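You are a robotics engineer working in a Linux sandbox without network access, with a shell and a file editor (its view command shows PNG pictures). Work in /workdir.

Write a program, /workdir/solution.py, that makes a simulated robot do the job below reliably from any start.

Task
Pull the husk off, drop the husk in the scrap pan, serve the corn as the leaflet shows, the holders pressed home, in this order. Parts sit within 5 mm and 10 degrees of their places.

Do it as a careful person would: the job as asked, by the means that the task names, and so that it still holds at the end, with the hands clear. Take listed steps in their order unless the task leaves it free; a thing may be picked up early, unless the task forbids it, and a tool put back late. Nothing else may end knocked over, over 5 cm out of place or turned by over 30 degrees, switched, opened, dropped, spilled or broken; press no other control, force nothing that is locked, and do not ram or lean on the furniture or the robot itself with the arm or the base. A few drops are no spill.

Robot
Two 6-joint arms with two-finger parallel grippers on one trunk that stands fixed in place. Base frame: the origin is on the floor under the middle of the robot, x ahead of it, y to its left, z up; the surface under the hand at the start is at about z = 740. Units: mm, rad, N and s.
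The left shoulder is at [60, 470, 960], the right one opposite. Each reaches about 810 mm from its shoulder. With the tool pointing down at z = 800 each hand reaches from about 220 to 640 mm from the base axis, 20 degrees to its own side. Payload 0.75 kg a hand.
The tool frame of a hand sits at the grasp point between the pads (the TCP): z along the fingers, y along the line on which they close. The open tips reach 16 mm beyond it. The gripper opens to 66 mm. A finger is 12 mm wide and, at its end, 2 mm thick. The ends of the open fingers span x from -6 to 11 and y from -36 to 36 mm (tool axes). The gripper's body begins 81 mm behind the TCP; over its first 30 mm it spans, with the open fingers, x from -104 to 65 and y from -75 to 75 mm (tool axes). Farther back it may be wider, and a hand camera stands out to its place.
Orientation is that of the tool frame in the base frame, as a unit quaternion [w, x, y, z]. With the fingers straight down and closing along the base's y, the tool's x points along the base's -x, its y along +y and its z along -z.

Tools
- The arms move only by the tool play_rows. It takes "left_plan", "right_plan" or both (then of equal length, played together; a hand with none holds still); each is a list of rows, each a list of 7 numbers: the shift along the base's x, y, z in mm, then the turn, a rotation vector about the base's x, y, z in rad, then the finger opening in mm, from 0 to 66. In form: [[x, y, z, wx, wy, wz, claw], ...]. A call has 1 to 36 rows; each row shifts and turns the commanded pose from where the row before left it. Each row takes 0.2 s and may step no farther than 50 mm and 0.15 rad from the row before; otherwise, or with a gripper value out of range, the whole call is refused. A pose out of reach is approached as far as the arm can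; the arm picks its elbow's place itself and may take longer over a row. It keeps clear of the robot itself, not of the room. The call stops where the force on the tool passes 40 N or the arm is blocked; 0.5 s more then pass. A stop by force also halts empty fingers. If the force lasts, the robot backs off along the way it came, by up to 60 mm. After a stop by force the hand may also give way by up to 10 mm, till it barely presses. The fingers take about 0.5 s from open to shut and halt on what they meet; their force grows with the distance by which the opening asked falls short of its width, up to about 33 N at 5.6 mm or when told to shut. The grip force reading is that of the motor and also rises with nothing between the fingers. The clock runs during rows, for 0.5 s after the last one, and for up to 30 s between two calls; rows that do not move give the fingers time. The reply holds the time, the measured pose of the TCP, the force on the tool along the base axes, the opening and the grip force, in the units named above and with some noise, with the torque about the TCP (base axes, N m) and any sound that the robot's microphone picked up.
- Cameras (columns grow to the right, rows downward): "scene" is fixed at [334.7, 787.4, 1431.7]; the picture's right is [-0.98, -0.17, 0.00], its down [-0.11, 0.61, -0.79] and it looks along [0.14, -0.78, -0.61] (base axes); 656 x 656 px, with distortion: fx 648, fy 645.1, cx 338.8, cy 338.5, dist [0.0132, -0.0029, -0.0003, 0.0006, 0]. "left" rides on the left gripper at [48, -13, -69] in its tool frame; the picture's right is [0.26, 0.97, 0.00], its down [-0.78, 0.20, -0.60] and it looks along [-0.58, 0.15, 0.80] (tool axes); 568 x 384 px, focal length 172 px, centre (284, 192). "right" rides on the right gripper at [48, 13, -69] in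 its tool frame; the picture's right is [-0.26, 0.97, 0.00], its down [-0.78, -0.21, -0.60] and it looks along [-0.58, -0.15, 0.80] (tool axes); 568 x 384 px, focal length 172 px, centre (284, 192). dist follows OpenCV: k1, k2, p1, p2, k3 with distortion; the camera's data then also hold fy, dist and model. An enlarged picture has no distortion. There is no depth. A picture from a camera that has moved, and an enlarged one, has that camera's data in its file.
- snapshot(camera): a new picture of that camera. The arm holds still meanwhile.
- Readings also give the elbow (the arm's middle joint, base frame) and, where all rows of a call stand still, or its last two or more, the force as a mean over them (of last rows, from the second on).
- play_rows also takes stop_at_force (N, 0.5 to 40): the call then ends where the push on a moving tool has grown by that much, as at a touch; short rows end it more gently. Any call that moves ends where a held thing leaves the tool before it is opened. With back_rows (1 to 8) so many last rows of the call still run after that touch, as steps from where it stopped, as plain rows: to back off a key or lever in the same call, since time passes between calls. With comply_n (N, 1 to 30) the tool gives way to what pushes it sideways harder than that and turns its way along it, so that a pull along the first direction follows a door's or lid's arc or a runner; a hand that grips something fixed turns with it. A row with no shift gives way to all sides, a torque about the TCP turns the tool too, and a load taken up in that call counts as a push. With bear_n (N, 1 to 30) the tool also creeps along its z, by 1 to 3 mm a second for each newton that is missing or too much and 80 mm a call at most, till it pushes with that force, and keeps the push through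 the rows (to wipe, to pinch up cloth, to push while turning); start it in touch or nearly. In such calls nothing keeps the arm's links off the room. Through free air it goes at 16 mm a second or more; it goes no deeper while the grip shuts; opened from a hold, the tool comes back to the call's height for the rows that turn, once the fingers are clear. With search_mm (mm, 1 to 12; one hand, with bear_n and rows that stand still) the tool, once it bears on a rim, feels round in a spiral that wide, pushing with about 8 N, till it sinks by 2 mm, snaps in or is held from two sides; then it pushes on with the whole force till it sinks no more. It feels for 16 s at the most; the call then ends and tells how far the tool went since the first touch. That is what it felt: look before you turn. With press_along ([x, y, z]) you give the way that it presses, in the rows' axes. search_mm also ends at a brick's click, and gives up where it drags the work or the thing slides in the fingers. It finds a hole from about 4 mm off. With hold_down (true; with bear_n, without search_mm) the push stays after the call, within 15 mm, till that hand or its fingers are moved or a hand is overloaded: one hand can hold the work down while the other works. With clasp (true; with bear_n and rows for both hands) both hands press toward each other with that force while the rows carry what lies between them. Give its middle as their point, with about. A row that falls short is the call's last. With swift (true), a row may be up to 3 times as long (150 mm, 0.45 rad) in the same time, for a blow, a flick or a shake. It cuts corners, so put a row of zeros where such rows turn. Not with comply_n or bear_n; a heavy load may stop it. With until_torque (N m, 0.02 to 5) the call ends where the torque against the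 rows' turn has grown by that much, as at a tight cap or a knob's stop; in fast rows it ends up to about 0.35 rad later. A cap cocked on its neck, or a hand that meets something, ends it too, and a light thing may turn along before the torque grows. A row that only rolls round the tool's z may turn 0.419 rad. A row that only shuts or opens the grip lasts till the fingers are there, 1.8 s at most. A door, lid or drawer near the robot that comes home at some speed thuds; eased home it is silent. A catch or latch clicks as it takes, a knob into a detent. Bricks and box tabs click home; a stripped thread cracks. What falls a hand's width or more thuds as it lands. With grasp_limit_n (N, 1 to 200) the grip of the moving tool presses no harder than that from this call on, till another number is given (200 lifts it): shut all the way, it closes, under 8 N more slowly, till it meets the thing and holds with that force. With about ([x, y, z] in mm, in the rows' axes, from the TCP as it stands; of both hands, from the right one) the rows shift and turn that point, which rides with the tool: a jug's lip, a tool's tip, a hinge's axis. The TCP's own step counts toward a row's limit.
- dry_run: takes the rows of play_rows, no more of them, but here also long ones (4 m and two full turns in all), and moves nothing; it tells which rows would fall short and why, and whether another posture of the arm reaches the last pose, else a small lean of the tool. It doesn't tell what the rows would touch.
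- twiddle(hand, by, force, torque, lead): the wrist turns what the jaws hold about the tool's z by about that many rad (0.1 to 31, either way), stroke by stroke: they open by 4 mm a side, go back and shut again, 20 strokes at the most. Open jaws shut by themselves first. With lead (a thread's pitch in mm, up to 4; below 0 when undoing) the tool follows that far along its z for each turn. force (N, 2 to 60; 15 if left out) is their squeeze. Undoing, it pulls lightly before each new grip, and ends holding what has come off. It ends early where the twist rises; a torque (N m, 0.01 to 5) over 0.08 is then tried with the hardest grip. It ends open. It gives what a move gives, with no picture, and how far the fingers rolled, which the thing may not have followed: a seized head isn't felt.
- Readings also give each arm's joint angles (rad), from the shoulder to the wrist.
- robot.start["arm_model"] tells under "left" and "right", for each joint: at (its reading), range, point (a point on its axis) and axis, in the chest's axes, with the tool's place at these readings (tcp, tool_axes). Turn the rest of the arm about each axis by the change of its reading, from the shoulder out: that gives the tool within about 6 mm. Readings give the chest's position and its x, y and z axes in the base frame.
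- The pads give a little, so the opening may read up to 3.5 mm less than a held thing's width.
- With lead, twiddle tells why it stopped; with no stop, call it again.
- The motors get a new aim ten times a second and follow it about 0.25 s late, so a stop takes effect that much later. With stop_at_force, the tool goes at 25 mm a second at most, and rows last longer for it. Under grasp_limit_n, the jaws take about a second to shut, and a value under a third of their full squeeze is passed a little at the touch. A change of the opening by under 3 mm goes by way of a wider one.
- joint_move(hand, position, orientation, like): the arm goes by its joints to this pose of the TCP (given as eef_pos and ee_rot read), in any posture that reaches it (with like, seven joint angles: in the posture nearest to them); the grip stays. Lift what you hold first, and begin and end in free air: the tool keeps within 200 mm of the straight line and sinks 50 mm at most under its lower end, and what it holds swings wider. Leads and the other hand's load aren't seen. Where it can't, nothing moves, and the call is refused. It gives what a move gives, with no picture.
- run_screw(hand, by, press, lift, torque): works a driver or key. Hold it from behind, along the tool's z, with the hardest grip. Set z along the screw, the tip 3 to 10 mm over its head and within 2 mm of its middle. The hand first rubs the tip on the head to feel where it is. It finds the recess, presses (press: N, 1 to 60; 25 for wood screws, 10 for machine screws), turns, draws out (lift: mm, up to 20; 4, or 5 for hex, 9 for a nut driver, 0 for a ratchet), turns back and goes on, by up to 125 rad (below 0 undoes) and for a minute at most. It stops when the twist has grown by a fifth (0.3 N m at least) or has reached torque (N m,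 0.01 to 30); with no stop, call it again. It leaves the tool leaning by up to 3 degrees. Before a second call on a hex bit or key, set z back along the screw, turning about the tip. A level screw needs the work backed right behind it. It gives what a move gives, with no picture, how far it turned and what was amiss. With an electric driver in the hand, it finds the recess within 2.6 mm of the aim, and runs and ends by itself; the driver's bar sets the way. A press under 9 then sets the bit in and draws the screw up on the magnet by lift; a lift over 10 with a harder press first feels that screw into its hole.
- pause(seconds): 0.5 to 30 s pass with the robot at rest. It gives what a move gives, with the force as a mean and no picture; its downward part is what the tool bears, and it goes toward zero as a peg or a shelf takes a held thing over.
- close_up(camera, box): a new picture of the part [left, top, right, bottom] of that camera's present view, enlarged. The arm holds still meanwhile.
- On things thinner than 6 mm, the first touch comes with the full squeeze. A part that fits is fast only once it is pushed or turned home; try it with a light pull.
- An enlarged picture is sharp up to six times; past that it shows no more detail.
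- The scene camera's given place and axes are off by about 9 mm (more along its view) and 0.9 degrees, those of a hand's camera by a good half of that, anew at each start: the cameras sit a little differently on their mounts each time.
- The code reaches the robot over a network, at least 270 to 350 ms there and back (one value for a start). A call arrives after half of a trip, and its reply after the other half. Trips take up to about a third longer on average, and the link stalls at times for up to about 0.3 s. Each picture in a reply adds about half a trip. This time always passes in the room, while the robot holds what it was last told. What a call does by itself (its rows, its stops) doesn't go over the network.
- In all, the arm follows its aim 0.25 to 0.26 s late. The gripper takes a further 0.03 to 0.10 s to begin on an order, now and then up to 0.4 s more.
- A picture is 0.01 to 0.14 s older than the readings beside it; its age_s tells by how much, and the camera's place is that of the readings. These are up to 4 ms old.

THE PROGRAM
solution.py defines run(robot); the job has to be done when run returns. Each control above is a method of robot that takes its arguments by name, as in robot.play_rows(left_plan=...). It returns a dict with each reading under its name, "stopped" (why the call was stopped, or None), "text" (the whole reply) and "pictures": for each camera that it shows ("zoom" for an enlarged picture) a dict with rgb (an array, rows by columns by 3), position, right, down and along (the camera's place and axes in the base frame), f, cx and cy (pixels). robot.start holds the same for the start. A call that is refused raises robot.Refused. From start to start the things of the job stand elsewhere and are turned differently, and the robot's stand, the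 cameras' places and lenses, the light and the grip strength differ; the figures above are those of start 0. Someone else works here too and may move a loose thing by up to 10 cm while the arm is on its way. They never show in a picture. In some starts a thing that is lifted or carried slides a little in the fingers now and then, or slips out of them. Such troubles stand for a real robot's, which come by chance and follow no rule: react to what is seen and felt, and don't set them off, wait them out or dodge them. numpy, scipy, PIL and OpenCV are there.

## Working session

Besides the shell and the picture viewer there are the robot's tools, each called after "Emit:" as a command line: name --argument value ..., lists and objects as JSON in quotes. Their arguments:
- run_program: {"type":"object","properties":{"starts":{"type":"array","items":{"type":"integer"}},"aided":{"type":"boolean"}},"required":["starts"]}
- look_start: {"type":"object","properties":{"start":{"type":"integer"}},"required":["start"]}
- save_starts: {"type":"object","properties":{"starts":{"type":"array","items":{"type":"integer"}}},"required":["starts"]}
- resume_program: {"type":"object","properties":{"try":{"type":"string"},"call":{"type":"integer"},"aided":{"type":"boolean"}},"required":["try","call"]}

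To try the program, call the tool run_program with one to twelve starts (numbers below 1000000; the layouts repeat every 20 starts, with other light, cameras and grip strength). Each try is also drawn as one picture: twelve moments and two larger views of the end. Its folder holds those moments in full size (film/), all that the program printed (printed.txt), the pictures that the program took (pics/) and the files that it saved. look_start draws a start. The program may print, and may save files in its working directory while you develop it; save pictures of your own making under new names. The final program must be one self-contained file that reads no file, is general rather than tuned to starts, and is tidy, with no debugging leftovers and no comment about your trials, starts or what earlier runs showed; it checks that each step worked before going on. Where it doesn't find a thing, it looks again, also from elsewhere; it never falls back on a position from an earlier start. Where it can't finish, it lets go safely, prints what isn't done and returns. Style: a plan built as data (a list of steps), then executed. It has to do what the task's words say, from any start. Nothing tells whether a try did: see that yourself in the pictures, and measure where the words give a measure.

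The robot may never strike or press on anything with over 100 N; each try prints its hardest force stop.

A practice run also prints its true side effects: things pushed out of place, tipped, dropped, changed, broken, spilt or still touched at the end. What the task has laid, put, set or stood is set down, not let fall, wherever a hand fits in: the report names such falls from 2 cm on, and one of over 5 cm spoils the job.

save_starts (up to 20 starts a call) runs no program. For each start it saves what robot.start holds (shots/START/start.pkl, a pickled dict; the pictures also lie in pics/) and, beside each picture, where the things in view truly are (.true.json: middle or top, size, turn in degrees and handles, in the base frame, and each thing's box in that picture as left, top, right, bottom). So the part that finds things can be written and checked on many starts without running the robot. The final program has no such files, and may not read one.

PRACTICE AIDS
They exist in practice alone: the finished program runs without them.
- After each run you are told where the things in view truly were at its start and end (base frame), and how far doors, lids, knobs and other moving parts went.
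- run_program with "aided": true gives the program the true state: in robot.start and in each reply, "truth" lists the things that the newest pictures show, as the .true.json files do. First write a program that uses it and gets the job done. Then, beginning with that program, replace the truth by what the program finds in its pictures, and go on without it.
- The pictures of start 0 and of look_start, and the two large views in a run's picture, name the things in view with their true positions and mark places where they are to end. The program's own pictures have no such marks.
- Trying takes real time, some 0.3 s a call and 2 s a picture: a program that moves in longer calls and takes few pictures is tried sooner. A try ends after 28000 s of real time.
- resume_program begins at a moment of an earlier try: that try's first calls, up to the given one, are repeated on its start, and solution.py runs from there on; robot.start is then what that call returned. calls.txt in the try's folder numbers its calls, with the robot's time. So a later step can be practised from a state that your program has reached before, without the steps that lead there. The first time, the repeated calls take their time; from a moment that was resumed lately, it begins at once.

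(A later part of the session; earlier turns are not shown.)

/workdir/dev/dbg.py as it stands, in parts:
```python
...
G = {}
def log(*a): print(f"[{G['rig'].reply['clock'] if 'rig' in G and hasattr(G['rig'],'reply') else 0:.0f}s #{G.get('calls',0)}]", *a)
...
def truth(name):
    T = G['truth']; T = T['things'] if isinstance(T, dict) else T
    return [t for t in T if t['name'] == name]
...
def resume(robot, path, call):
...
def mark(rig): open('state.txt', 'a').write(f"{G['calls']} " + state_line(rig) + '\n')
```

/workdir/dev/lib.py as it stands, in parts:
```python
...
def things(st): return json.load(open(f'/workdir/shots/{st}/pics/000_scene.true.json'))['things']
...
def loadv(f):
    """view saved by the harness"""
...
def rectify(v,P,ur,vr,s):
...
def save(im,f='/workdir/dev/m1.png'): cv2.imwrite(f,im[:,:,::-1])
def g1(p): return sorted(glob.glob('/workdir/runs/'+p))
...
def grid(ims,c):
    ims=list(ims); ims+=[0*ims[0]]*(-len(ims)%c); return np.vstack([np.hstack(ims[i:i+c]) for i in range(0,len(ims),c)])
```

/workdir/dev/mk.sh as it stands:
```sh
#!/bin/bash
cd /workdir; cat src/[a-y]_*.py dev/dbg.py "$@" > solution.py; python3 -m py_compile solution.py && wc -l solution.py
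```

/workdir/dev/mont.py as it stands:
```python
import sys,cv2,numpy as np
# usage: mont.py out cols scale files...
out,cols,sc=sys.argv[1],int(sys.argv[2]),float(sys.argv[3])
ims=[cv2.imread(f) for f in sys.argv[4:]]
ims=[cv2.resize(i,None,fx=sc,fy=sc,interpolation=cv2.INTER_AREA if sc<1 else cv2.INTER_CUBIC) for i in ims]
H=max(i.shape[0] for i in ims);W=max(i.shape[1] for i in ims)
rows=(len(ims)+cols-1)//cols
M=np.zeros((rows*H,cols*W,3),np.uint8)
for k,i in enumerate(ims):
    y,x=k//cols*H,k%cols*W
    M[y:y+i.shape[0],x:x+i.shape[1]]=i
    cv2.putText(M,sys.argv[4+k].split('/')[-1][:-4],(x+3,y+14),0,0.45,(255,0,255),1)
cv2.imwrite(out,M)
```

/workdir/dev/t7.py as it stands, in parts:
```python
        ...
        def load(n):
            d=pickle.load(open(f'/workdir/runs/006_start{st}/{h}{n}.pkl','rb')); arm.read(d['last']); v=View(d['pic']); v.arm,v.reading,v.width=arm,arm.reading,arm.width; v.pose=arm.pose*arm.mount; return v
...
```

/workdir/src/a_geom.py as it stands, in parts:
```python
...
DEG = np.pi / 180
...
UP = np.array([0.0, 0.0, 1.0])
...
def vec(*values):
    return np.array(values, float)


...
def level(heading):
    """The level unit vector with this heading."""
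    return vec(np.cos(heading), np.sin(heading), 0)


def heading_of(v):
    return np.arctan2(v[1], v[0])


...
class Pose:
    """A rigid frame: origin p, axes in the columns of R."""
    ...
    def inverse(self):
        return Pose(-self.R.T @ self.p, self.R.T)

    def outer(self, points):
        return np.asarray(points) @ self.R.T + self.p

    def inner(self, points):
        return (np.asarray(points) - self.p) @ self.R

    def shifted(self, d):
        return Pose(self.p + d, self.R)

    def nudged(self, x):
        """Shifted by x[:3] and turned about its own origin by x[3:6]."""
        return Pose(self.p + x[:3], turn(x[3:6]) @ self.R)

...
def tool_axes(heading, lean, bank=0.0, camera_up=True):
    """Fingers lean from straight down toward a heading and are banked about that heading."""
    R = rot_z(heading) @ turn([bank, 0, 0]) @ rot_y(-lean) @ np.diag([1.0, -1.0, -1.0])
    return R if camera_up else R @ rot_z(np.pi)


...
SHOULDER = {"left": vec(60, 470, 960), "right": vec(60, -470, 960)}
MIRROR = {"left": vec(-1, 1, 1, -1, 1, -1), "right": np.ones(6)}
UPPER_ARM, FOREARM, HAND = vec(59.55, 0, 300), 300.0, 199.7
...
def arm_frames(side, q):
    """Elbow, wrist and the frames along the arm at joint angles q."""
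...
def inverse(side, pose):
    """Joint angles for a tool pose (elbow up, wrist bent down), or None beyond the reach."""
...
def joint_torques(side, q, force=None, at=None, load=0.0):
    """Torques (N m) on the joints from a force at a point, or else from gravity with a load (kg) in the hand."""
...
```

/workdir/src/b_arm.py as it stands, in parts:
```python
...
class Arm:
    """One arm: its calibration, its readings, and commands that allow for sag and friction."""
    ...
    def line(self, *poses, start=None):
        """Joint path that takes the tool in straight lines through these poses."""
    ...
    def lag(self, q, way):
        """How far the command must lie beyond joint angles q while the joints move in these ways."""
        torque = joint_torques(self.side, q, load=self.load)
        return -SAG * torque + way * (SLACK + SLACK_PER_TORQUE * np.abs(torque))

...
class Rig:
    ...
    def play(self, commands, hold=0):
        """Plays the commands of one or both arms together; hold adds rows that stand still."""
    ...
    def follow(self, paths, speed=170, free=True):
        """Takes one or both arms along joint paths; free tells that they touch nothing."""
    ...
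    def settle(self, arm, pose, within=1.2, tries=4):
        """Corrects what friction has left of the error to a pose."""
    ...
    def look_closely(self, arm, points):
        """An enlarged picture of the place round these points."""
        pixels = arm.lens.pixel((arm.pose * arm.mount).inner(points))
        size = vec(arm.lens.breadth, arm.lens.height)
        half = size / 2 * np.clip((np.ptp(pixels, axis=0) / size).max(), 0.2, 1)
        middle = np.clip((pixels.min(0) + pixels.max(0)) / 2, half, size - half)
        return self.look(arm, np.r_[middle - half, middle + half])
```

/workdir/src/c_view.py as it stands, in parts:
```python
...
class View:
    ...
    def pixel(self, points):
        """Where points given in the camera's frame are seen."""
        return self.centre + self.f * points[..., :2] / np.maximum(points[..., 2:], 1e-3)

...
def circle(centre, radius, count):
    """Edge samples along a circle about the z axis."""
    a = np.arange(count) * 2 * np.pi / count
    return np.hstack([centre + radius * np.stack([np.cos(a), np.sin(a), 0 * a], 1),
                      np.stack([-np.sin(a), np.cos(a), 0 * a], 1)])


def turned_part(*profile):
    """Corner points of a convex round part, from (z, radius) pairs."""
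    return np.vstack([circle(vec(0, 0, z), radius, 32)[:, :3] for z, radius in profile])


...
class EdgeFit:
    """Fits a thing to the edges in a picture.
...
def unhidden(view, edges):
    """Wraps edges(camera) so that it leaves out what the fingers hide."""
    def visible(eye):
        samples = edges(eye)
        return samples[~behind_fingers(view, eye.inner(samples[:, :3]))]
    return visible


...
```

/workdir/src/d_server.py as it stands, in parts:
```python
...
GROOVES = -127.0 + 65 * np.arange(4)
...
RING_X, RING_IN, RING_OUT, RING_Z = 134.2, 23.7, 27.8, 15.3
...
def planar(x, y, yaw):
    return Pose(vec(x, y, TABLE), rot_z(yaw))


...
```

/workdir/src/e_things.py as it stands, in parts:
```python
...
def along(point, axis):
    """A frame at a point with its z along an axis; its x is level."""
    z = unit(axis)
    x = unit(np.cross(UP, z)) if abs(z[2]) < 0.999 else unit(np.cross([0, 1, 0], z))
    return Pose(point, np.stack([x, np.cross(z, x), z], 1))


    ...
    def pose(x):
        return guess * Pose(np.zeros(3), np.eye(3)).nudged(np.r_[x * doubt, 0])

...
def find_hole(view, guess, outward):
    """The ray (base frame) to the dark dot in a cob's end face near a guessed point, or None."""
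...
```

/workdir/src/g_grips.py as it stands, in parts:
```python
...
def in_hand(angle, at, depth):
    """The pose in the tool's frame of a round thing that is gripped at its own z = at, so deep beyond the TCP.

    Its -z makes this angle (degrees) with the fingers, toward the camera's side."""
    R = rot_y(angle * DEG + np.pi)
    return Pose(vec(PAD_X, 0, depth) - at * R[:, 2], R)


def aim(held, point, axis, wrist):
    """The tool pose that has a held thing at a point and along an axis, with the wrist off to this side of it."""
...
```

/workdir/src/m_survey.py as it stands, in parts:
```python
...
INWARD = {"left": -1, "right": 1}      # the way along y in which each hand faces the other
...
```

View /workdir/dev/m1.png

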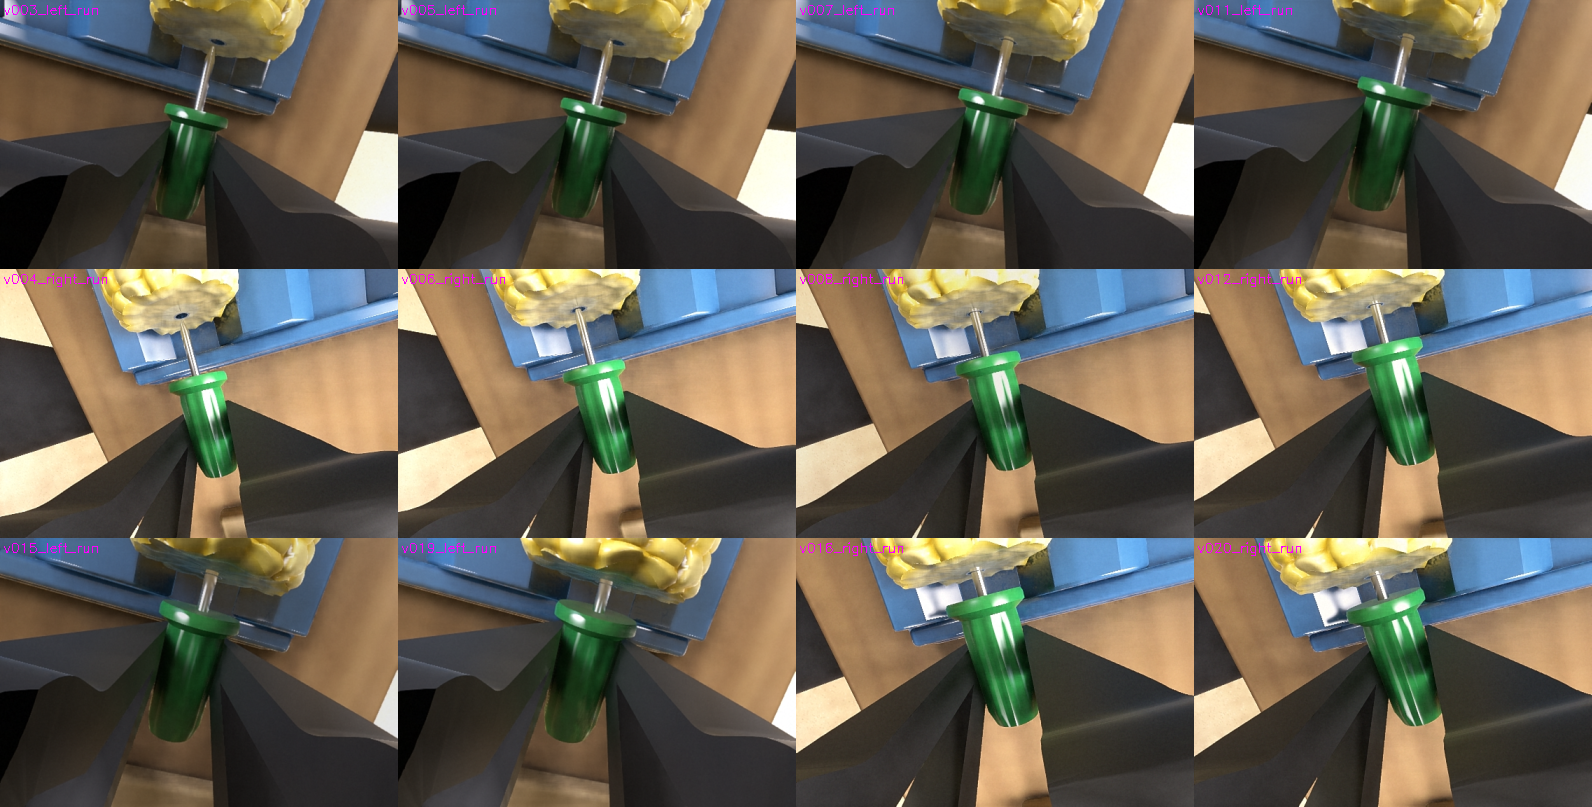

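```bash
cd /workdir; cat > dev/x7.py <<'EOF'
def holder_box(P): return P.outer([[x, y, z] for x in (-20, 20) for y in (-20, 20) for z in (-8, 48)])
def near(name, p): 
    T = truth(name); return min(T, key=lambda t: np.linalg.norm(np.array(t['centre']) - p)) if T else None
GIVE = vec(4, 2.75, 2.0, 22, 22, 22) / 1000
def run(robot):
    rig = resume(robot, '012_start1', 109); L, Rr = rig.arms; server = G['server']; Y = server.R[:, 1]; holes = {}
    dz = {L: 0.5, Rr: 2.5}; rec = []
    for arm in rig.arms:
        out = -INWARD[arm.side] * Y; hole = server.outer([GROOVES[0], 0, 30.5]) + 75 * out
        v = rig.look_closely(arm, np.vstack([holder_box(arm.pose * arm.held), along(hole, out).outer(turned_part((0, 24)))]))
        r = find_hole(v, hole, out); holes[arm] = v.pose.p + r * (770.5 + dz[arm] - v.pose.p[2]) / r[2]
        P = aim(arm.held, holes[arm] + 23 * out, out, UP); rig.move(arm, P, speed=30); rig.settle(arm, P, within=.5)
    F = 0
    for i, gap in enumerate((20, 17, 14, 11, 8, 5, 2, 0, 0, 0, 0, 0)):
        cmds = {}
        for arm in rig.arms:
            out = -INWARD[arm.side] * Y; P = aim(arm.held, holes[arm] + gap * out, out, UP); q = inverse(arm.side, P)
            push = joint_torques(arm.side, q, -out, holes[arm] + gap * out)
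            move = inverse(arm.side, P.shifted(-out)) - q
            c = q - arm.offset + arm.drift + arm.lag(q, np.sign(move)) + F * GIVE * push
            cmds[arm] = [arm.command + (c - arm.command) * t for t in (.4, .8, 1)]
        rig.play(cmds)
        s = f'{gap} F={F:.1f} '; gaps = []
        for arm in rig.arms:
            H = arm.pose * arm.held; e = server.R.T @ (H.p - holes[arm]); gaps.append(-INWARD[arm.side] * e[1])
            rec.append((arm.side, arm.q, arm.command - arm.reading - arm.lag(arm.q, 0), arm.force, rig.reply[arm.side + '_wrist_torque']))
            if i % 2: rig.look_closely(arm, np.vstack([holder_box(arm.pose * arm.held), along(holes[arm], Y).outer(turned_part((0, 24)))]))
            s += f"{e.round(1)} {(server.R.T @ H.R[:, 2] / DEG)[[0, 2]].round(1)} F{arm.force} {near('corn holder', H.p)['centre'] if i % 2 else ''} | "
        log(s, near('trimmed cob', holes[Rr])['centre']); pickle.dump(rec, open('rec.pkl', 'wb'))
        F = np.clip(F + max(1.2 * (np.mean(gaps) - gap), 3 * (gap == 0)), 0, 30)
    mark(rig)
EOF
dev/mk.sh dev/x7.py
```

```text
978 solution.py
```

Emit:
resume_program --try "012_start1" --call 109 --aided true

```text
start 1: the program ran to its end; ended at 228 s after 36 calls; force stops 0; side effects: cob holder0 is still touched; cob holder4 is still touched; picture: runs/014_start1/film.png
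truly, at the start (base frame, mm): husk middle [336.0, 329.0, 778.0], turned -96.0 degrees; scrap pan inside top [527.0, -286.0, 744.0], turned 80.0 degrees; corn server middle [455.0, 10.0, 749.0], turned -94.0 degrees; trimmed cob middle [330.0, 262.0, 778.0], turned 86.0 degrees; trimmed cob middle [408.0, 265.0, 774.0], turned -100.0 degrees; trimmed cob middle [484.0, 258.0, 774.0], turned -100.0 degrees; trimmed cob middle [561.0, 252.0, 774.0], turned -100.0 degrees; butter crock middle [354.0, -389.0, 770.0], turned -93.0 degrees; corn holder middle [341.0, -185.0, 786.0], turned -93.0 degrees; corn holder middle [339.0, -231.0, 786.0], turned -93.0 degrees; corn holder middle [336.0, -277.0, 786.0], turned -93.0 degrees; corn holder middle [334.0, -323.0, 786.0], turned -93.0 degrees; corn holder middle [389.0, -187.0, 786.0], turned -93.0 degrees; corn holder middle [387.0, -233.0, 786.0], turned -93.0 degrees; corn holder middle [384.0, -279.0, 786.0], turned -93.0 degrees; corn holder middle [382.0, -325.0, 786.0], turned -93.0 degrees
truly, at the end (base frame, mm): husk middle [336.0, 329.0, 778.0], turned -95.0 degrees; scrap pan inside top [527.0, -286.0, 744.0], turned 80.0 degrees; corn server middle [455.0, 10.0, 749.0], turned -94.0 degrees; trimmed cob middle [330.0, 262.0, 778.0], turned 85.0 degrees; trimmed cob middle [334.0, 20.0, 771.0], turned -2.0 degrees; trimmed cob middle [484.0, 258.0, 774.0], turned -87.0 degrees; trimmed cob middle [561.0, 252.0, 774.0], turned -87.0 degrees; corn holder middle [329.0, -65.0, 770.0], turned 176.0 degrees; corn holder middle [339.0, 105.0, 770.0], turned -22.0 degrees; corn holder middle [387.0, -233.0, 786.0], turned -93.0 degrees; corn holder middle [384.0, -279.0, 786.0], turned -93.0 degrees; corn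 holder middle [382.0, -325.0, 786.0], turned -93.0 degrees; holder board middle [360.0, -291.0, 758.0], turned -93.0 degrees; cob board middle [449.0, 299.0, 748.0], turned -95.0 degrees; scrap pan middle [527.0, -286.0, 765.0], turned -100.0 degrees; serving leaflet middle [786.0, 33.0, 873.0], turned -94.0 degrees
[205s #122] 20 F=0.0 [-0.3 21.6 -0.6] [0.3 0.4] F[-2.4  3.6  1.6]  | [ -0.3 -19.8  -0.6] [0.3 0.1] F[-2.2 -3.3  0.7]  |  [331.0, 19.0, 771.0]
[207s #125] 17 F=0.9 [ 0.1 18.7 -0.8] [0.3 0.4] F[-2.5  3.9  2.6] [337.0, 121.0, 770.0] | [ -0.2 -16.4   0.4] [0.3 0. ] F[-2.8 -3.9  2.1] [325.0, -82.0, 770.0] |  [331.0, 18.0, 771.0]
[209s #126] 14 F=1.6 [ 0.5 15.3  0.6] [0.4 0.1] F[-2.5  4.8  1.7]  | [ -0.4 -14.9  -0.1] [ 0.3 -0. ] F[-2.7 -4.8  2.2]  |  [331.0, 18.0, 771.0]
[211s #129] 11 F=2.8 [ 1.4 14.  -0.4] [0.2 0.2] F[-1.6  4.8  2.4] [338.0, 117.0, 770.0] | [  0.1 -12.7  -0.4] [0.2 0. ] F[-4.1 -7.   2.8] [326.0, -78.0, 770.0] |  [332.0, 19.0, 770.0]
[213s #130] 8 F=5.6 [ 1.9 10.1 -0.2] [-0.2  0.2] F[-3.2  6.1  1.6]  | [ 0.4 -8.7 -0.7] [-0.   0.1] F[-3.1 -6.5 -0.2]  |  [332.0, 19.0, 770.0]
[215s #133] 5 F=7.3 [1.9 7.2 0.1] [-0.2 -0.2] F[-4.1  9.1  4.1] [338.0, 110.0, 770.0] | [ 0.7 -6.1  0. ] [-0.  -0.1] F[-4.4 -9.2  1.4] [327.0, -72.0, 770.0] |  [333.0, 19.0, 770.0]
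[217s #134] 2 F=9.3 [ 2.8  6.1 -0.1] [-0.3  0.1] F[-6.  12.5  4.7]  | [ 1.5 -4.9  0. ] [-0.2 -0.1] F[ -6.3 -11.8   4.8]  |  [333.0, 19.0, 771.0]
[219s #137] 0 F=13.5 [ 3.2  5.4 -0.6] [-0.3  0.2] F[-5.1 15.4  5. ] [338.0, 109.0, 769.0] | [ 1.2 -2.6 -0.5] [-0.3 -0.1] F[ -5.9 -13.7   4.4] [328.0, -68.0, 770.0] |  [333.0, 19.0, 771.0]
[219s #138] TEXT heard: snap
[222s #138] 0 F=18.4 [ 3.8  3.9 -0.6] [-0.8  0. ] F[-4.2 15.   4.6]  | [ 1.4 -0.4 -0.3] [-0.8 -0.4] F[ -5.3 -13.7   2.2]  |  [333.0, 19.0, 771.0]
[222s #139] TEXT heard: snap
[223s #141] 0 F=21.4 [3.7 1.7 0.1] [-1.3 -0.5] F[-3.8 15.9  3.7] [338.0, 105.0, 770.0] | [2.3 1.2 0.6] [-1.  -0.7] F[ -4.6 -16.1   3.6] [328.0, -65.0, 770.0] |  [334.0, 20.0, 771.0]
[226s #142] 0 F=24.4 [4.5 1.4 0.5] [-1.4 -0.5] F[-6.7 19.8  6.4]  | [2.4 1.3 0.6] [-0.9 -0.7] F[ -6.5 -18.5   5.8]  |  [334.0, 20.0, 771.0]
[227s #145] 0 F=27.4 [4.3 1.2 0.6] [-1.  -0.5] F[-5.7 22.5  6.9] [339.0, 105.0, 770.0] | [3.4 1.5 1. ] [-1.  -0.9] F[ -5.7 -20.4   5.9] [329.0, -65.0, 770.0] |  [334.0, 20.0, 771.0]
```

```bash
cd /workdir/dev; cat > t19.py <<'EOF'
from lib import *
rec=pickle.load(open('../runs/014_start1/rec.pkl','rb'))
for side in ('left','right'):
    X=[];Yy=[]
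    for s,q,d,F,T in rec:
        if s!=side: continue
        waist,elbow,fore,wrist,tool=arm_frames(s,q); axes=np.array([UP, waist[:,1],waist[:,1],fore[:,2],fore[:,1],tool.R[:,2]])
        tau=-(joint_torques(s,q,F,tool.p)+axes@np.array(T)*MIRROR[s]); X.append(tau); Yy.append(d)
    X=np.array(X);Yy=np.array(Yy)*1000
    out=-INWARD[side]*level(86*DEG); push=joint_torques(side,q,-out,tool.p+[0,0,-8])
    print(side,'give',np.array([np.polyfit(X[:,k],Yy[:,k],1) for k in range(6)]).T,'\n tau',X[[0,3,6,8,11]],'\n push/N',push, 'move', 1000*(inverse(side,tool.shifted(-out))-q))
EOF
python3 t19.py
```

```text
left give [[10.79  5.27  3.92 22.79  9.62 -1.37]
 [ 8.64 11.42 -0.12 -4.85  0.46  2.5 ]] 
 tau [[ 0.18 -0.05 -1.35  0.17 -0.63  0.  ]
 [ 0.64  0.15 -1.38  0.41 -0.67  0.11]
 [ 1.2  -0.22 -4.19  0.76 -1.89  0.12]
 [ 2.35 -0.64 -4.71  1.27 -2.02  0.26]
 [ 3.88 -0.69 -6.71  1.77 -2.7   0.27]] 
 push/N [ 0.3  -0.14 -0.3   0.07 -0.05 -0.01] move [-64.77 -14.2   -3.49 -95.01 102.76 -86.82]
right give [[ 9.06  4.41  4.79 17.66 10.96 29.25]
 [ 8.42 13.17  0.07 -2.75  5.19 -0.8 ]] 
 tau [[ 0.01 -0.39 -1.44  0.21 -0.57  0.05]
 [ 0.18 -0.19 -2.58  0.37 -1.16  0.1 ]
 [ 0.55 -0.12 -4.07  0.62 -1.77  0.15]
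 [ 1.36 -1.76 -5.34  0.92 -2.04  0.14]
 [ 2.89 -1.08 -6.65  1.32 -2.52  0.21]] 
 push/N [ 0.24 -0.16 -0.34  0.07 -0.08  0.  ] move [ 1.45  1.74 -3.59 -2.79  1.05  4.28]
```

```bash
cd /workdir; cat > dev/x8.py <<'EOF'
def holder_box(P): return P.outer([[x, y, z] for x in (-20, 20) for y in (-20, 20) for z in (-8, 48)])
def near(name, p): 
    T = truth(name); return min(T, key=lambda t: np.linalg.norm(np.array(t['centre']) - p)) if T else None
GIVE = vec(10, 4.8, 4.3, 20, 10.5, 25) / 1000
def run(robot):
    rig = resume(robot, '012_start1', 109); L, Rr = rig.arms; server = G['server']; Y = server.R[:, 1]; holes = {}
    dz = {L: 0.5, Rr: 2.5}
    for off in ((0, 0, 1.5), (0, 0, -1.5), (0, 0, 2.5), (0, 0, -2.5), (0, 0, 3.5), (0, 0, -3.5), (2.5, 0, 0), (-2.5, 0, 0)):
        for arm in rig.arms:
            out = -INWARD[arm.side] * Y; hole = server.outer([GROOVES[0], 0, 30.5]) + 75 * out
            v = rig.look_closely(arm, np.vstack([holder_box(arm.pose * arm.held), along(hole, out).outer(turned_part((0, 24)))]))
            r = find_hole(v, hole, out); holes[arm] = v.pose.p + r * (770.5 + dz[arm] - v.pose.p[2]) / r[2] + off
            P = aim(arm.held, holes[arm] + 24 * out, out, UP); rig.move(arm, P, speed=30); rig.settle(arm, P, within=.5)
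        s = f'{off} '
        for gap, F in ((22, 0), (19, 1), (15, 2), (12, 4)):
            cmds = {}
            for arm in rig.arms:
                out = -INWARD[arm.side] * Y; P = aim(arm.held, holes[arm] + gap * out, out, UP); q = inverse(arm.side, P)
                push = joint_torques(arm.side, q, -out, holes[arm] + gap * out)
                move = inverse(arm.side, P.shifted(-out)) - q; arm.way = np.sign(move)
                c = q - arm.offset + arm.drift + arm.lag(q, arm.way) + F * GIVE * push
                cmds[arm] = [arm.command + (c - arm.command) * t for t in (.4, .8, 1)]
            rig.play(cmds)
            if gap in (22, 12):
              for arm in rig.arms:
                H = arm.pose * arm.held; e = server.R.T @ (H.p - holes[arm] + off); s += f"{e.round(1)} "
                if gap == 12: rig.look_closely(arm, np.vstack([holder_box(arm.pose * arm.held), along(holes[arm], Y).outer(turned_part((0, 24)))])); s += f"F{arm.force[1]} z{near('corn holder', H.p)['centre'][2]} | "
        log(s, near('trimmed cob', holes[Rr])['centre'])
        rig.follow({arm: arm.line(aim(arm.held, holes[arm] - 30 * INWARD[arm.side] * Y, -INWARD[arm.side] * Y, UP)) for arm in rig.arms}, speed=30, free=False)
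EOF
dev/mk.sh dev/x8.py
```

```text
976 solution.py
```

Emit:
resume_program --try "012_start1" --call 109 --aided true

```text
start 1: the program crashed; ended at 243 s after 43 calls; force stops 0; side effects: cob holder0 is still touched; cob holder4 is still touched; picture: runs/015_start1/film.png
truly, at the start (base frame, mm): husk middle [336.0, 329.0, 778.0], turned -96.0 degrees; scrap pan inside top [527.0, -286.0, 744.0], turned 80.0 degrees; corn server middle [455.0, 10.0, 749.0], turned -94.0 degrees; trimmed cob middle [330.0, 262.0, 778.0], turned 86.0 degrees; trimmed cob middle [408.0, 265.0, 774.0], turned -100.0 degrees; trimmed cob middle [484.0, 258.0, 774.0], turned -100.0 degrees; trimmed cob middle [561.0, 252.0, 774.0], turned -100.0 degrees; butter crock middle [354.0, -389.0, 770.0], turned -93.0 degrees; corn holder middle [341.0, -185.0, 786.0], turned -93.0 degrees; corn holder middle [339.0, -231.0, 786.0], turned -93.0 degrees; corn holder middle [336.0, -277.0, 786.0], turned -93.0 degrees; corn holder middle [334.0, -323.0, 786.0], turned -93.0 degrees; corn holder middle [389.0, -187.0, 786.0], turned -93.0 degrees; corn holder middle [387.0, -233.0, 786.0], turned -93.0 degrees; corn holder middle [384.0, -279.0, 786.0], turned -93.0 degrees; corn holder middle [382.0, -325.0, 786.0], turned -93.0 degrees
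truly, at the end (base frame, mm): husk middle [336.0, 329.0, 778.0], turned -95.0 degrees; scrap pan inside top [527.0, -286.0, 744.0], turned 80.0 degrees; corn server middle [455.0, 10.0, 749.0], turned -94.0 degrees; trimmed cob middle [330.0, 262.0, 778.0], turned 85.0 degrees; trimmed cob middle [328.0, 9.0, 770.0], turned 135.0 degrees; trimmed cob middle [484.0, 258.0, 774.0], turned -87.0 degrees; trimmed cob middle [561.0, 252.0, 774.0], turned -87.0 degrees; butter crock middle [354.0, -389.0, 770.0], turned -93.0 degrees; corn holder middle [322.0, -86.0, 770.0], turned 175.0 degrees; corn holder middle [330.0, 125.0, 774.0], turned 157.0 degrees; corn holder middle [387.0, -233.0, 786.0], turned -93.0 degrees; corn holder middle [384.0, -279.0, 786.0], turned -93.0 degrees; corn holder middle [382.0, -325.0, 786.0], turned -93.0 degrees; holder board middle [360.0, -291.0, 758.0], turned -93.0 degrees; cob board middle [449.0, 299.0, 748.0], turned -95.0 degrees; scrap pan middle [527.0, -286.0, 765.0], turned -100.0 degrees
[208s #125] (0, 0, 1.5) [-0.7 23.3  1.2] [ -0.2 -21.9   2.1] [ 0.5 14.1  1. ] F7.3 z771.0 | [ -0.2 -12.1   1.1] F-5.8 z772.0 |  [331.0, 19.0, 771.0]
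[232s #144] (0, 0, -1.5) [ 2.9 21.6 -1.4] [ -0.7 -23.3  -1.8] [ 1.4 16.  -2. ] F7.7 z768.0 | [  1.2 -12.2  -0.2] F-6.6 z770.0 |  [331.0, 21.0, 771.0]
Traceback (most recent call last):
  File "solution.py", line 959, in run
    r = find_hole(v, hole, out); holes[arm] = v.pose.p + r * (770.5 + dz[arm] - v.pose.p[2]) / r[2] + off
                                                         ~~^~~~~~~~~~~~~~~~~~~~~~~~~~~~~~~~~
TypeError: unsupported operand type(s) for *: 'NoneType' and 'float'
```

```bash
cd /workdir; cat runs/015_start1/calls.txt | tail -28 | tr '\n' ';'; python3 dev/mont.py dev/m1.png 4 0.7 runs/015_start1/v0*.png
```

```text
125 208.8 s close_up;126 210.9 s play_rows;127 211.3 s close_up;128 212.9 s play_rows;129 214.2 s play_rows;130 215.5 s play_rows;131 216.7 s play_rows;132 218.0 s play_rows;133 218.4 s close_up;134 220.5 s play_rows;135 221.7 s play_rows;136 223.1 s play_rows;137 224.3 s play_rows;138 225.7 s play_rows;139 227.1 s play_rows;140 228.6 s play_rows;141 230.1 s play_rows;142 231.6 s play_rows;143 231.9 s close_up;144 232.4 s close_up;145 234.5 s play_rows;146 234.9 s close_up;147 236.9 s play_rows;148 238.2 s play_rows;149 239.5 s play_rows;150 240.7 s play_rows;151 242.0 s play_rows;152 242.4 s close_up;
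```

View /workdir/dev/m1.png

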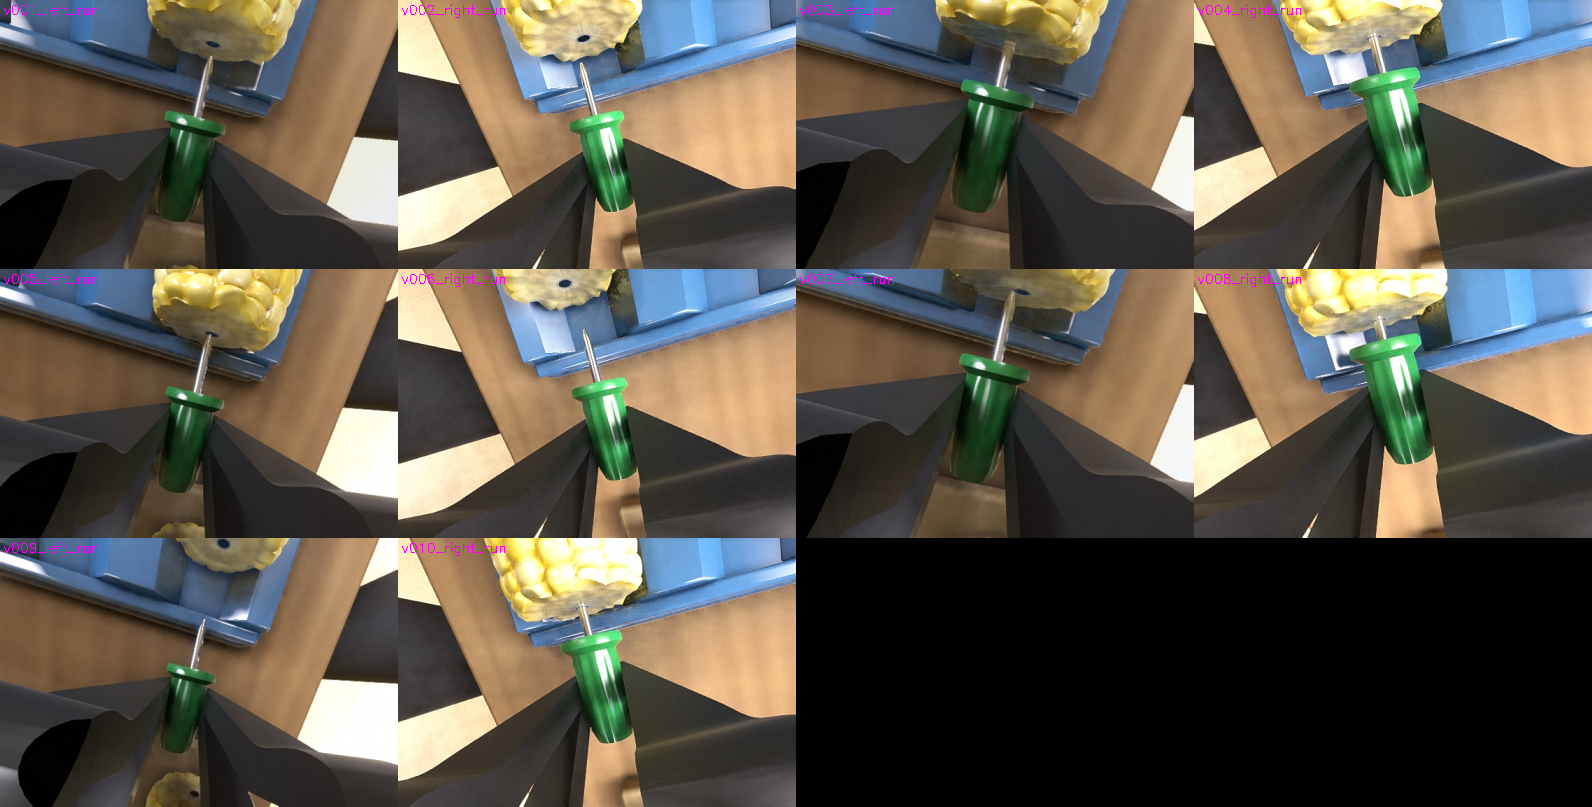

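```bash
cd /workdir/dev; cat > t20.py <<'EOF'
from lib import *
ims=[]
for st,n in ((1,30),(1,39),(8,33),(2,42)):
    v=loadv(g1(f'012_start{st}/v{n:03d}*.png')[0]); S=v.server; spread=vec(4,4,4,.015,.015,.015)
    cam=lambda x: S.inverse()*v.pose.nudged(x*spread)
    f=EdgeFit(v,cam,np.zeros(6),[(unhidden(v,visible_server_edges),server_response)],(4,2.5,1.5,.8)); print(f.x*spread)
    im=cv2.resize(v.rgb,None,fx=2.2,fy=2.2,interpolation=cv2.INTER_CUBIC)
    for p in v.pixel(cam(f.x).inner(f.points)): cv2.circle(im,(int(p[0]*2.2),int(p[1]*2.2)),2,(255,0,0),-1)
    ims.append(im[:420,:])
save(grid(ims,1))
EOF
python3 t20.py
```

```text
[-1.25  0.26  0.95  0.    0.   -0.  ]
[-1.89  1.04 -0.69 -0.01  0.   -0.01]
[-2.06  0.53 -1.75  0.    0.    0.01]
[-1.82 -0.91 -2.48  0.01 -0.    0.  ]
```

View /workdir/dev/m1.png

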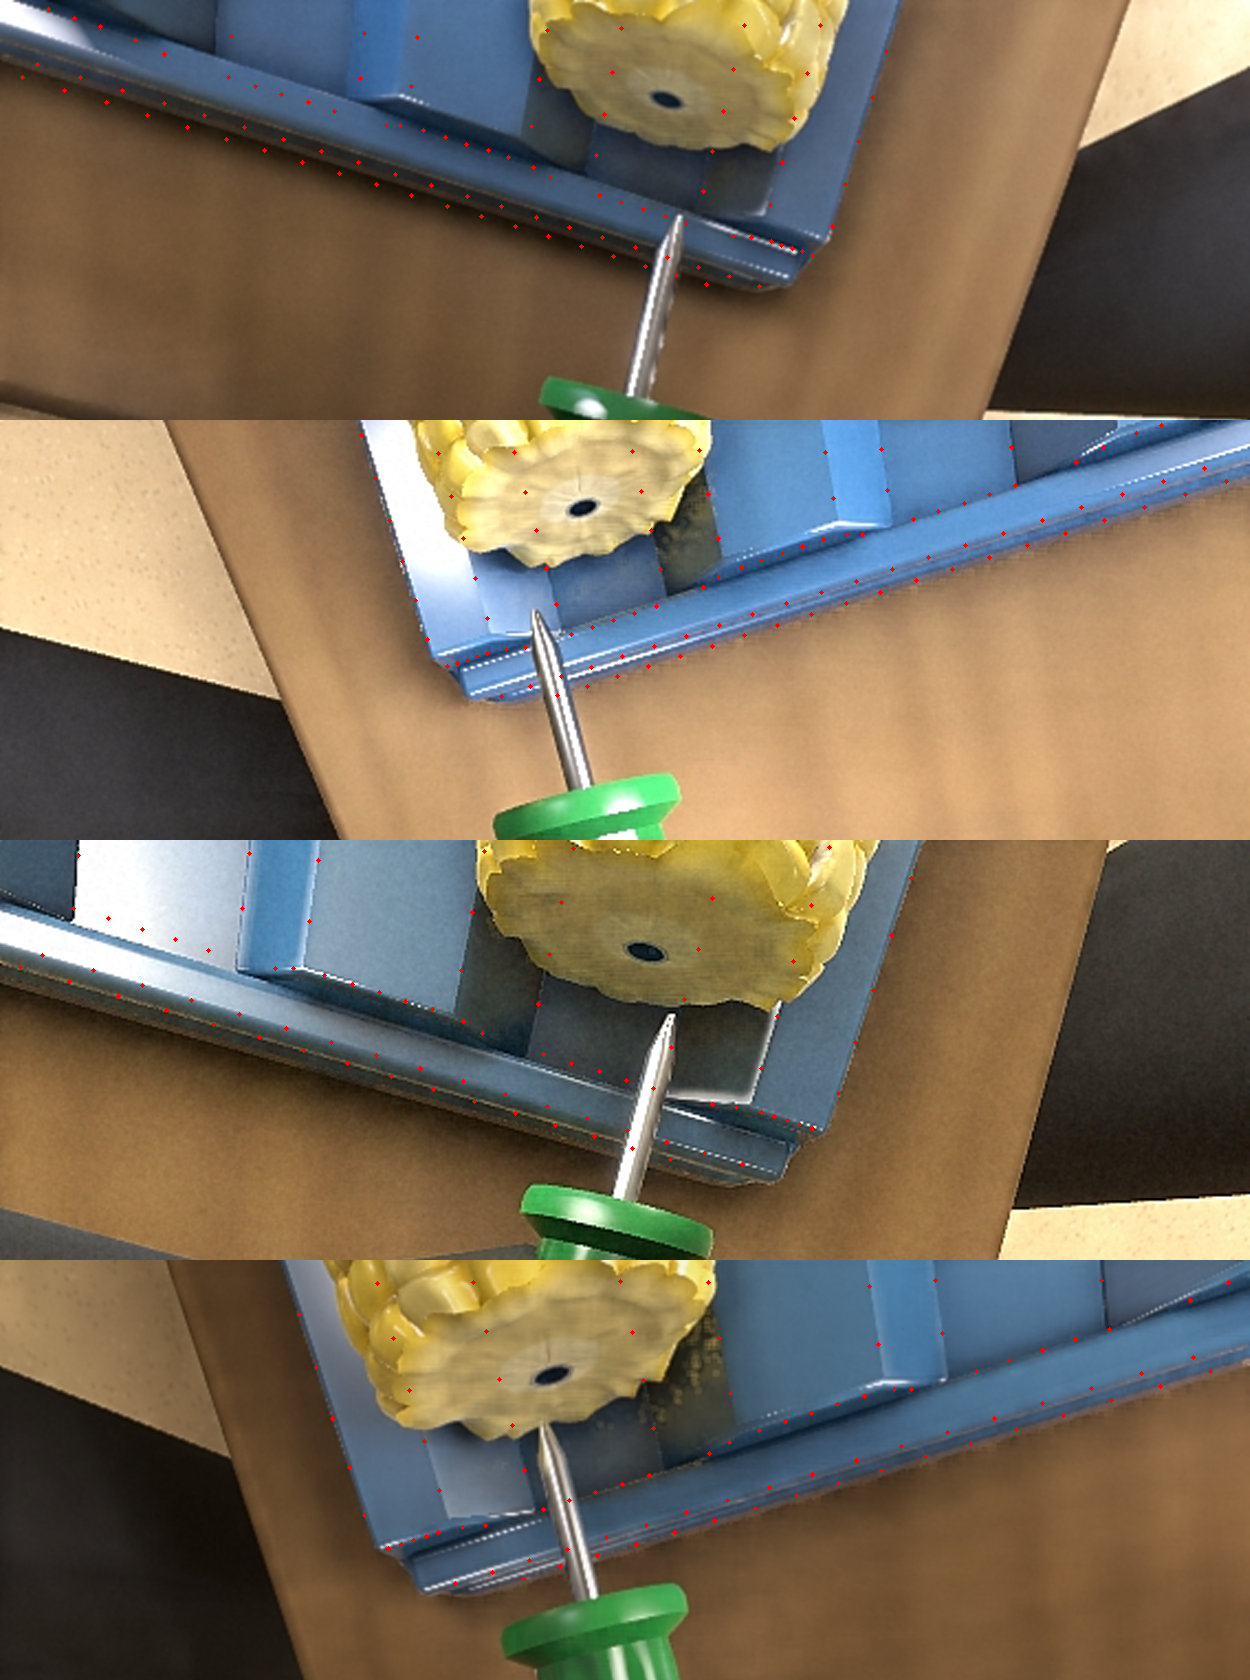

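```bash
cd /workdir/dev; cat > t21.py <<'EOF'
from lib import *
def fake(side):
    a=Arm.__new__(Arm); a.side=side; a.offset=np.zeros(6); return a
L,R=fake('left'),fake('right')
def slack(arm,P):
    w=P.p-P.R[:,2]*HAND-SHOULDER[arm.side]; return 605.85-np.linalg.norm(w)
print('q2 vs slack',[(s,inverse('right',Pose(SHOULDER['right']+vec(605.85-s,0,-HAND),tool_axes(0,0)))[2].round(2)) for s in (1,2,4,8,12)])
for st in range(20):
    T=things(st); s=[t for t in T if t['name']=='corn server'][0]; S=planar(*s['centre'][:2],(s['yaw']+90)*DEG)
    hs=np.array([S.inner(t['centre']) for t in T if t['name']=='corn holder']); pan=[t for t in T if 'pan' in t['name']][0]
    P=planar(*pan['top'][:2],pan['yaw']*DEG); c=S.inner(P.outer([[x,y,0] for x in np.linspace(-137.5,137.5,30) for y in np.linspace(-62.5,62.5,20)]))
    c=c[c[:,0]<GROOVES[3]+22]; need=max(0,72-(-75-21-hs[:,1].max()),77-(-75-c[:,1].max()))
    out=[]
    for dx in (0,-20):
        S2=S*Pose(vec(dx,need,0),np.eye(3)); ring=S2.outer([RING_X,0,36]); h=heading_of(ring-SHOULDER['right'])
        out.append([round(slack(R,aim(in_hand(90-l,0,4),ring,UP,-level(h)) if 0 else Pose(ring-4*tool_axes(h,l*DEG)[:,2],tool_axes(h,l*DEG)))) for l in (35,40)])
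        out.append([round(slack(L,aim(in_hand(90-l,10,7),S2.outer([GROOVES[3],0,30.5]),S.R[:,1],UP-np.tan(b*DEG)*S.R[:,0]))) for l,b in ((30,0),(30,15),(35,20))])
    print(st,s['centre'][:2],s['yaw']+90,'need',round(need),out)
EOF
python3 t21.py
```

```text
q2 vs slack [(1, np.float64(0.31)), (2, np.float64(0.36)), (4, np.float64(0.43)), (8, np.float64(0.52)), (12, np.float64(0.59))]
0 [456.0, -31.0] 3.0 need 28 [[12, 26], [28, 62, 80], [28, 42], [43, 76, 94]]
1 [455.0, 10.0] -4.0 need 5 [[11, 25], [22, 60, 78], [25, 38], [39, 77, 94]]
2 [433.0, 5.0] 2.0 need 0 [[24, 38], [48, 82, 100], [39, 53], [63, 96, 114]]
3 [455.0, 18.0] -10.0 need 0 [[20, 33], [10, 51, 67], [32, 46], [28, 68, 85]]
4 [441.0, -19.0] 8.0 need 18 [[16, 30], [53, 83, 101], [32, 46], [66, 96, 114]]
5 [441.0, 15.0] 9.0 need 11 [[-5, 9], [72, 102, 121], [11, 25], [85, 115, 133]]
6 [438.0, 8.0] 5.0 need 0 [[14, 28], [53, 85, 103], [30, 43], [67, 99, 117]]
7 [451.0, 12.0] 15.0 need 3 [[-13, 1], [70, 96, 115], [4, 18], [82, 107, 125]]
8 [440.0, 9.0] -9.0 need 2 [[34, 47], [20, 60, 77], [46, 60], [37, 77, 94]]
9 [460.0, -1.0] -5.0 need 19 [[6, 20], [16, 55, 72], [19, 33], [34, 72, 89]]
10 [439.0, 8.0] 7.0 need 8 [[6, 20], [62, 93, 112], [22, 35], [76, 107, 125]]
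11 [448.0, -32.0] 2.0 need 31 [[18, 32], [33, 67, 85], [33, 47], [48, 82, 100]]
12 [455.0, 15.0] 4.0 need 8 [[-7, 7], [46, 81, 98], [9, 22], [61, 95, 113]]
13 [447.0, -18.0] -2.0 need 31 [[14, 28], [31, 68, 86], [28, 42], [48, 84, 102]]
14 [448.0, -14.0] -1.0 need 19 [[18, 32], [28, 65, 82], [33, 46], [44, 80, 98]]
15 [462.0, -30.0] -4.0 need 35 [[11, 24], [9, 47, 64], [25, 38], [26, 63, 81]]
16 [445.0, 13.0] -1.0 need 0 [[15, 29], [36, 73, 90], [29, 43], [52, 88, 106]]
17 [449.0, -27.0] 3.0 need 32 [[12, 26], [39, 73, 91], [28, 41], [54, 87, 105]]
18 [454.0, -13.0] -3.0 need 34 [[5, 18], [28, 66, 83], [19, 32], [44, 82, 99]]
19 [442.0, -17.0] -6.0 need 25 [[27, 41], [22, 60, 77], [41, 54], [39, 77, 94]]
```

```bash
cd /workdir/dev; cat > t22.py <<'EOF'
from lib import *
ims=[]
fs=g1('012_start*/v013*.png')+g1('009_start*/v013*.png')+g1('008_start*/v013*.png')
for f in fs[:8]:
    v=loadv(f); c=v.image; s=c.sum(-1)+.1
    y=(c[...,1]-c[...,2])/s; r=(c[...,0]-c[...,1])/s
    a=v.rgb[:260,60:460]; 
    yy=np.clip((y-1.0*np.maximum(r,0))*255/.16,0,255).astype(np.uint8)[:260,60:460]; rr=np.clip(128-r*255/.12,0,255).astype(np.uint8)[:260,60:460]
    ims.append(np.hstack([a,np.dstack([yy]*3),np.dstack([rr]*3)]))
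save(cv2.resize(grid(ims,2),None,fx=.75,fy=.75,interpolation=cv2.INTER_AREA))
EOF
python3 t22.py
```

```text
(no output)
```

View /workdir/dev/m1.png

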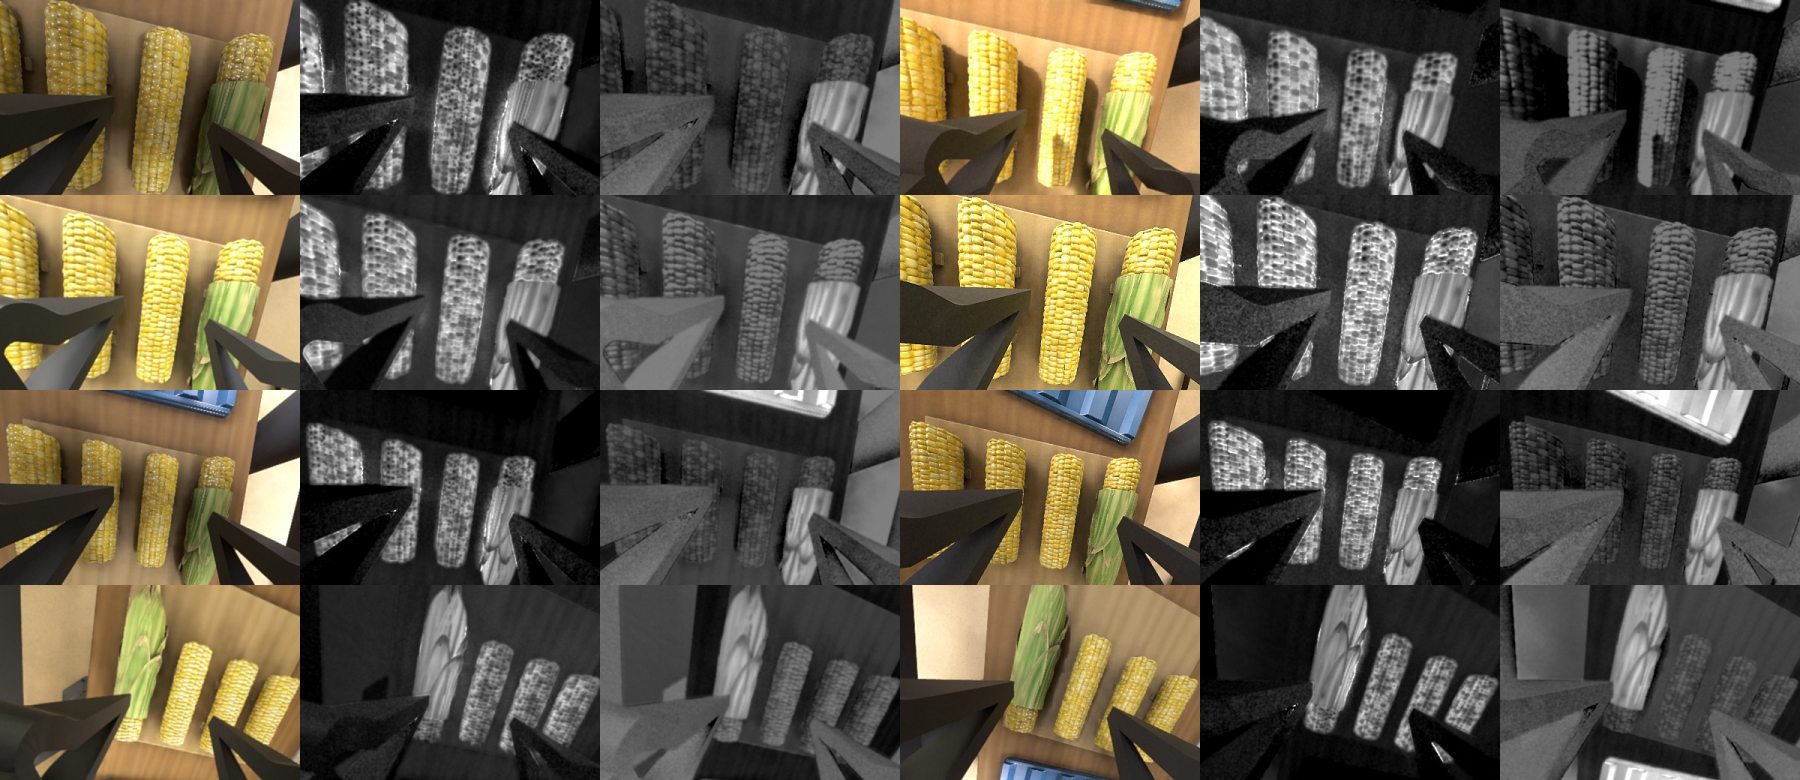

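```bash
cd /workdir/dev; ls ../runs/00[5-9]*/v*right*.png | grep -v -e calibrate -e first_ -e find_m | tr '\n' ' ' | sed 's#../runs/##g' | cut -c1-1500; cat > t23.py <<'EOF'
from lib import *
ims=[]
for f in g1('009_start*/v017*.png')+g1('012_start[28]/v016*.png'):
    v=loadv(f); ims.append(v.rgb)
    ims.append(cv2.resize(rectify(v,Pose(vec(0,0,788),np.eye(3)),(300,620),(-440,-120),1.2),(384,384)))
save(np.vstack([np.hstack(ims[:4]),np.hstack(ims[4:])]))
EOF
python3 t23.py
```

```text
007_start0/v022_right_pre.png 007_start0/v023_right_at.png 007_start0/v027_right_pulled.png 007_start2/v024_right_pre.png 007_start2/v025_right_at.png 007_start2/v029_right_pulled.png 009_start1/v017_right_holders.png 009_start1/v018_right_hpre.png 009_start1/v019_right_hat.png 009_start1/v020_right_hheld.png 009_start1/v021_right_hheldz.png 009_start1/v022_right_present.png 009_start1/v030_right_hpre.png 009_start1/v031_right_hat.png 009_start1/v032_right_hheld.png 009_start1/v033_right_hheldz.png 009_start1/v034_right_rready.png 009_start1/v035_right_rreadyz.png 009_start1/v038_right_low.png 009_start1/v039_right_lowz.png 009_start3/v017_right_holders.png 009_start3/v018_right_hpre.png 009_start3/v019_right_hat.png 009_start3/v020_right_hheld.png 009_start3/v021_right_hheldz.png 009_start3/v022_right_present.png 009_start3/v030_right_hpre.png 009_start3/v031_right_hat.png 009_start3/v032_right_hheld.png 009_start3/v033_right_hheldz.png 009_start3/v034_right_rready.png 009_start3/v035_right_rreadyz.png 009_start3/v038_right_low.png 009_start3/v039_right_lowz.png 
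```

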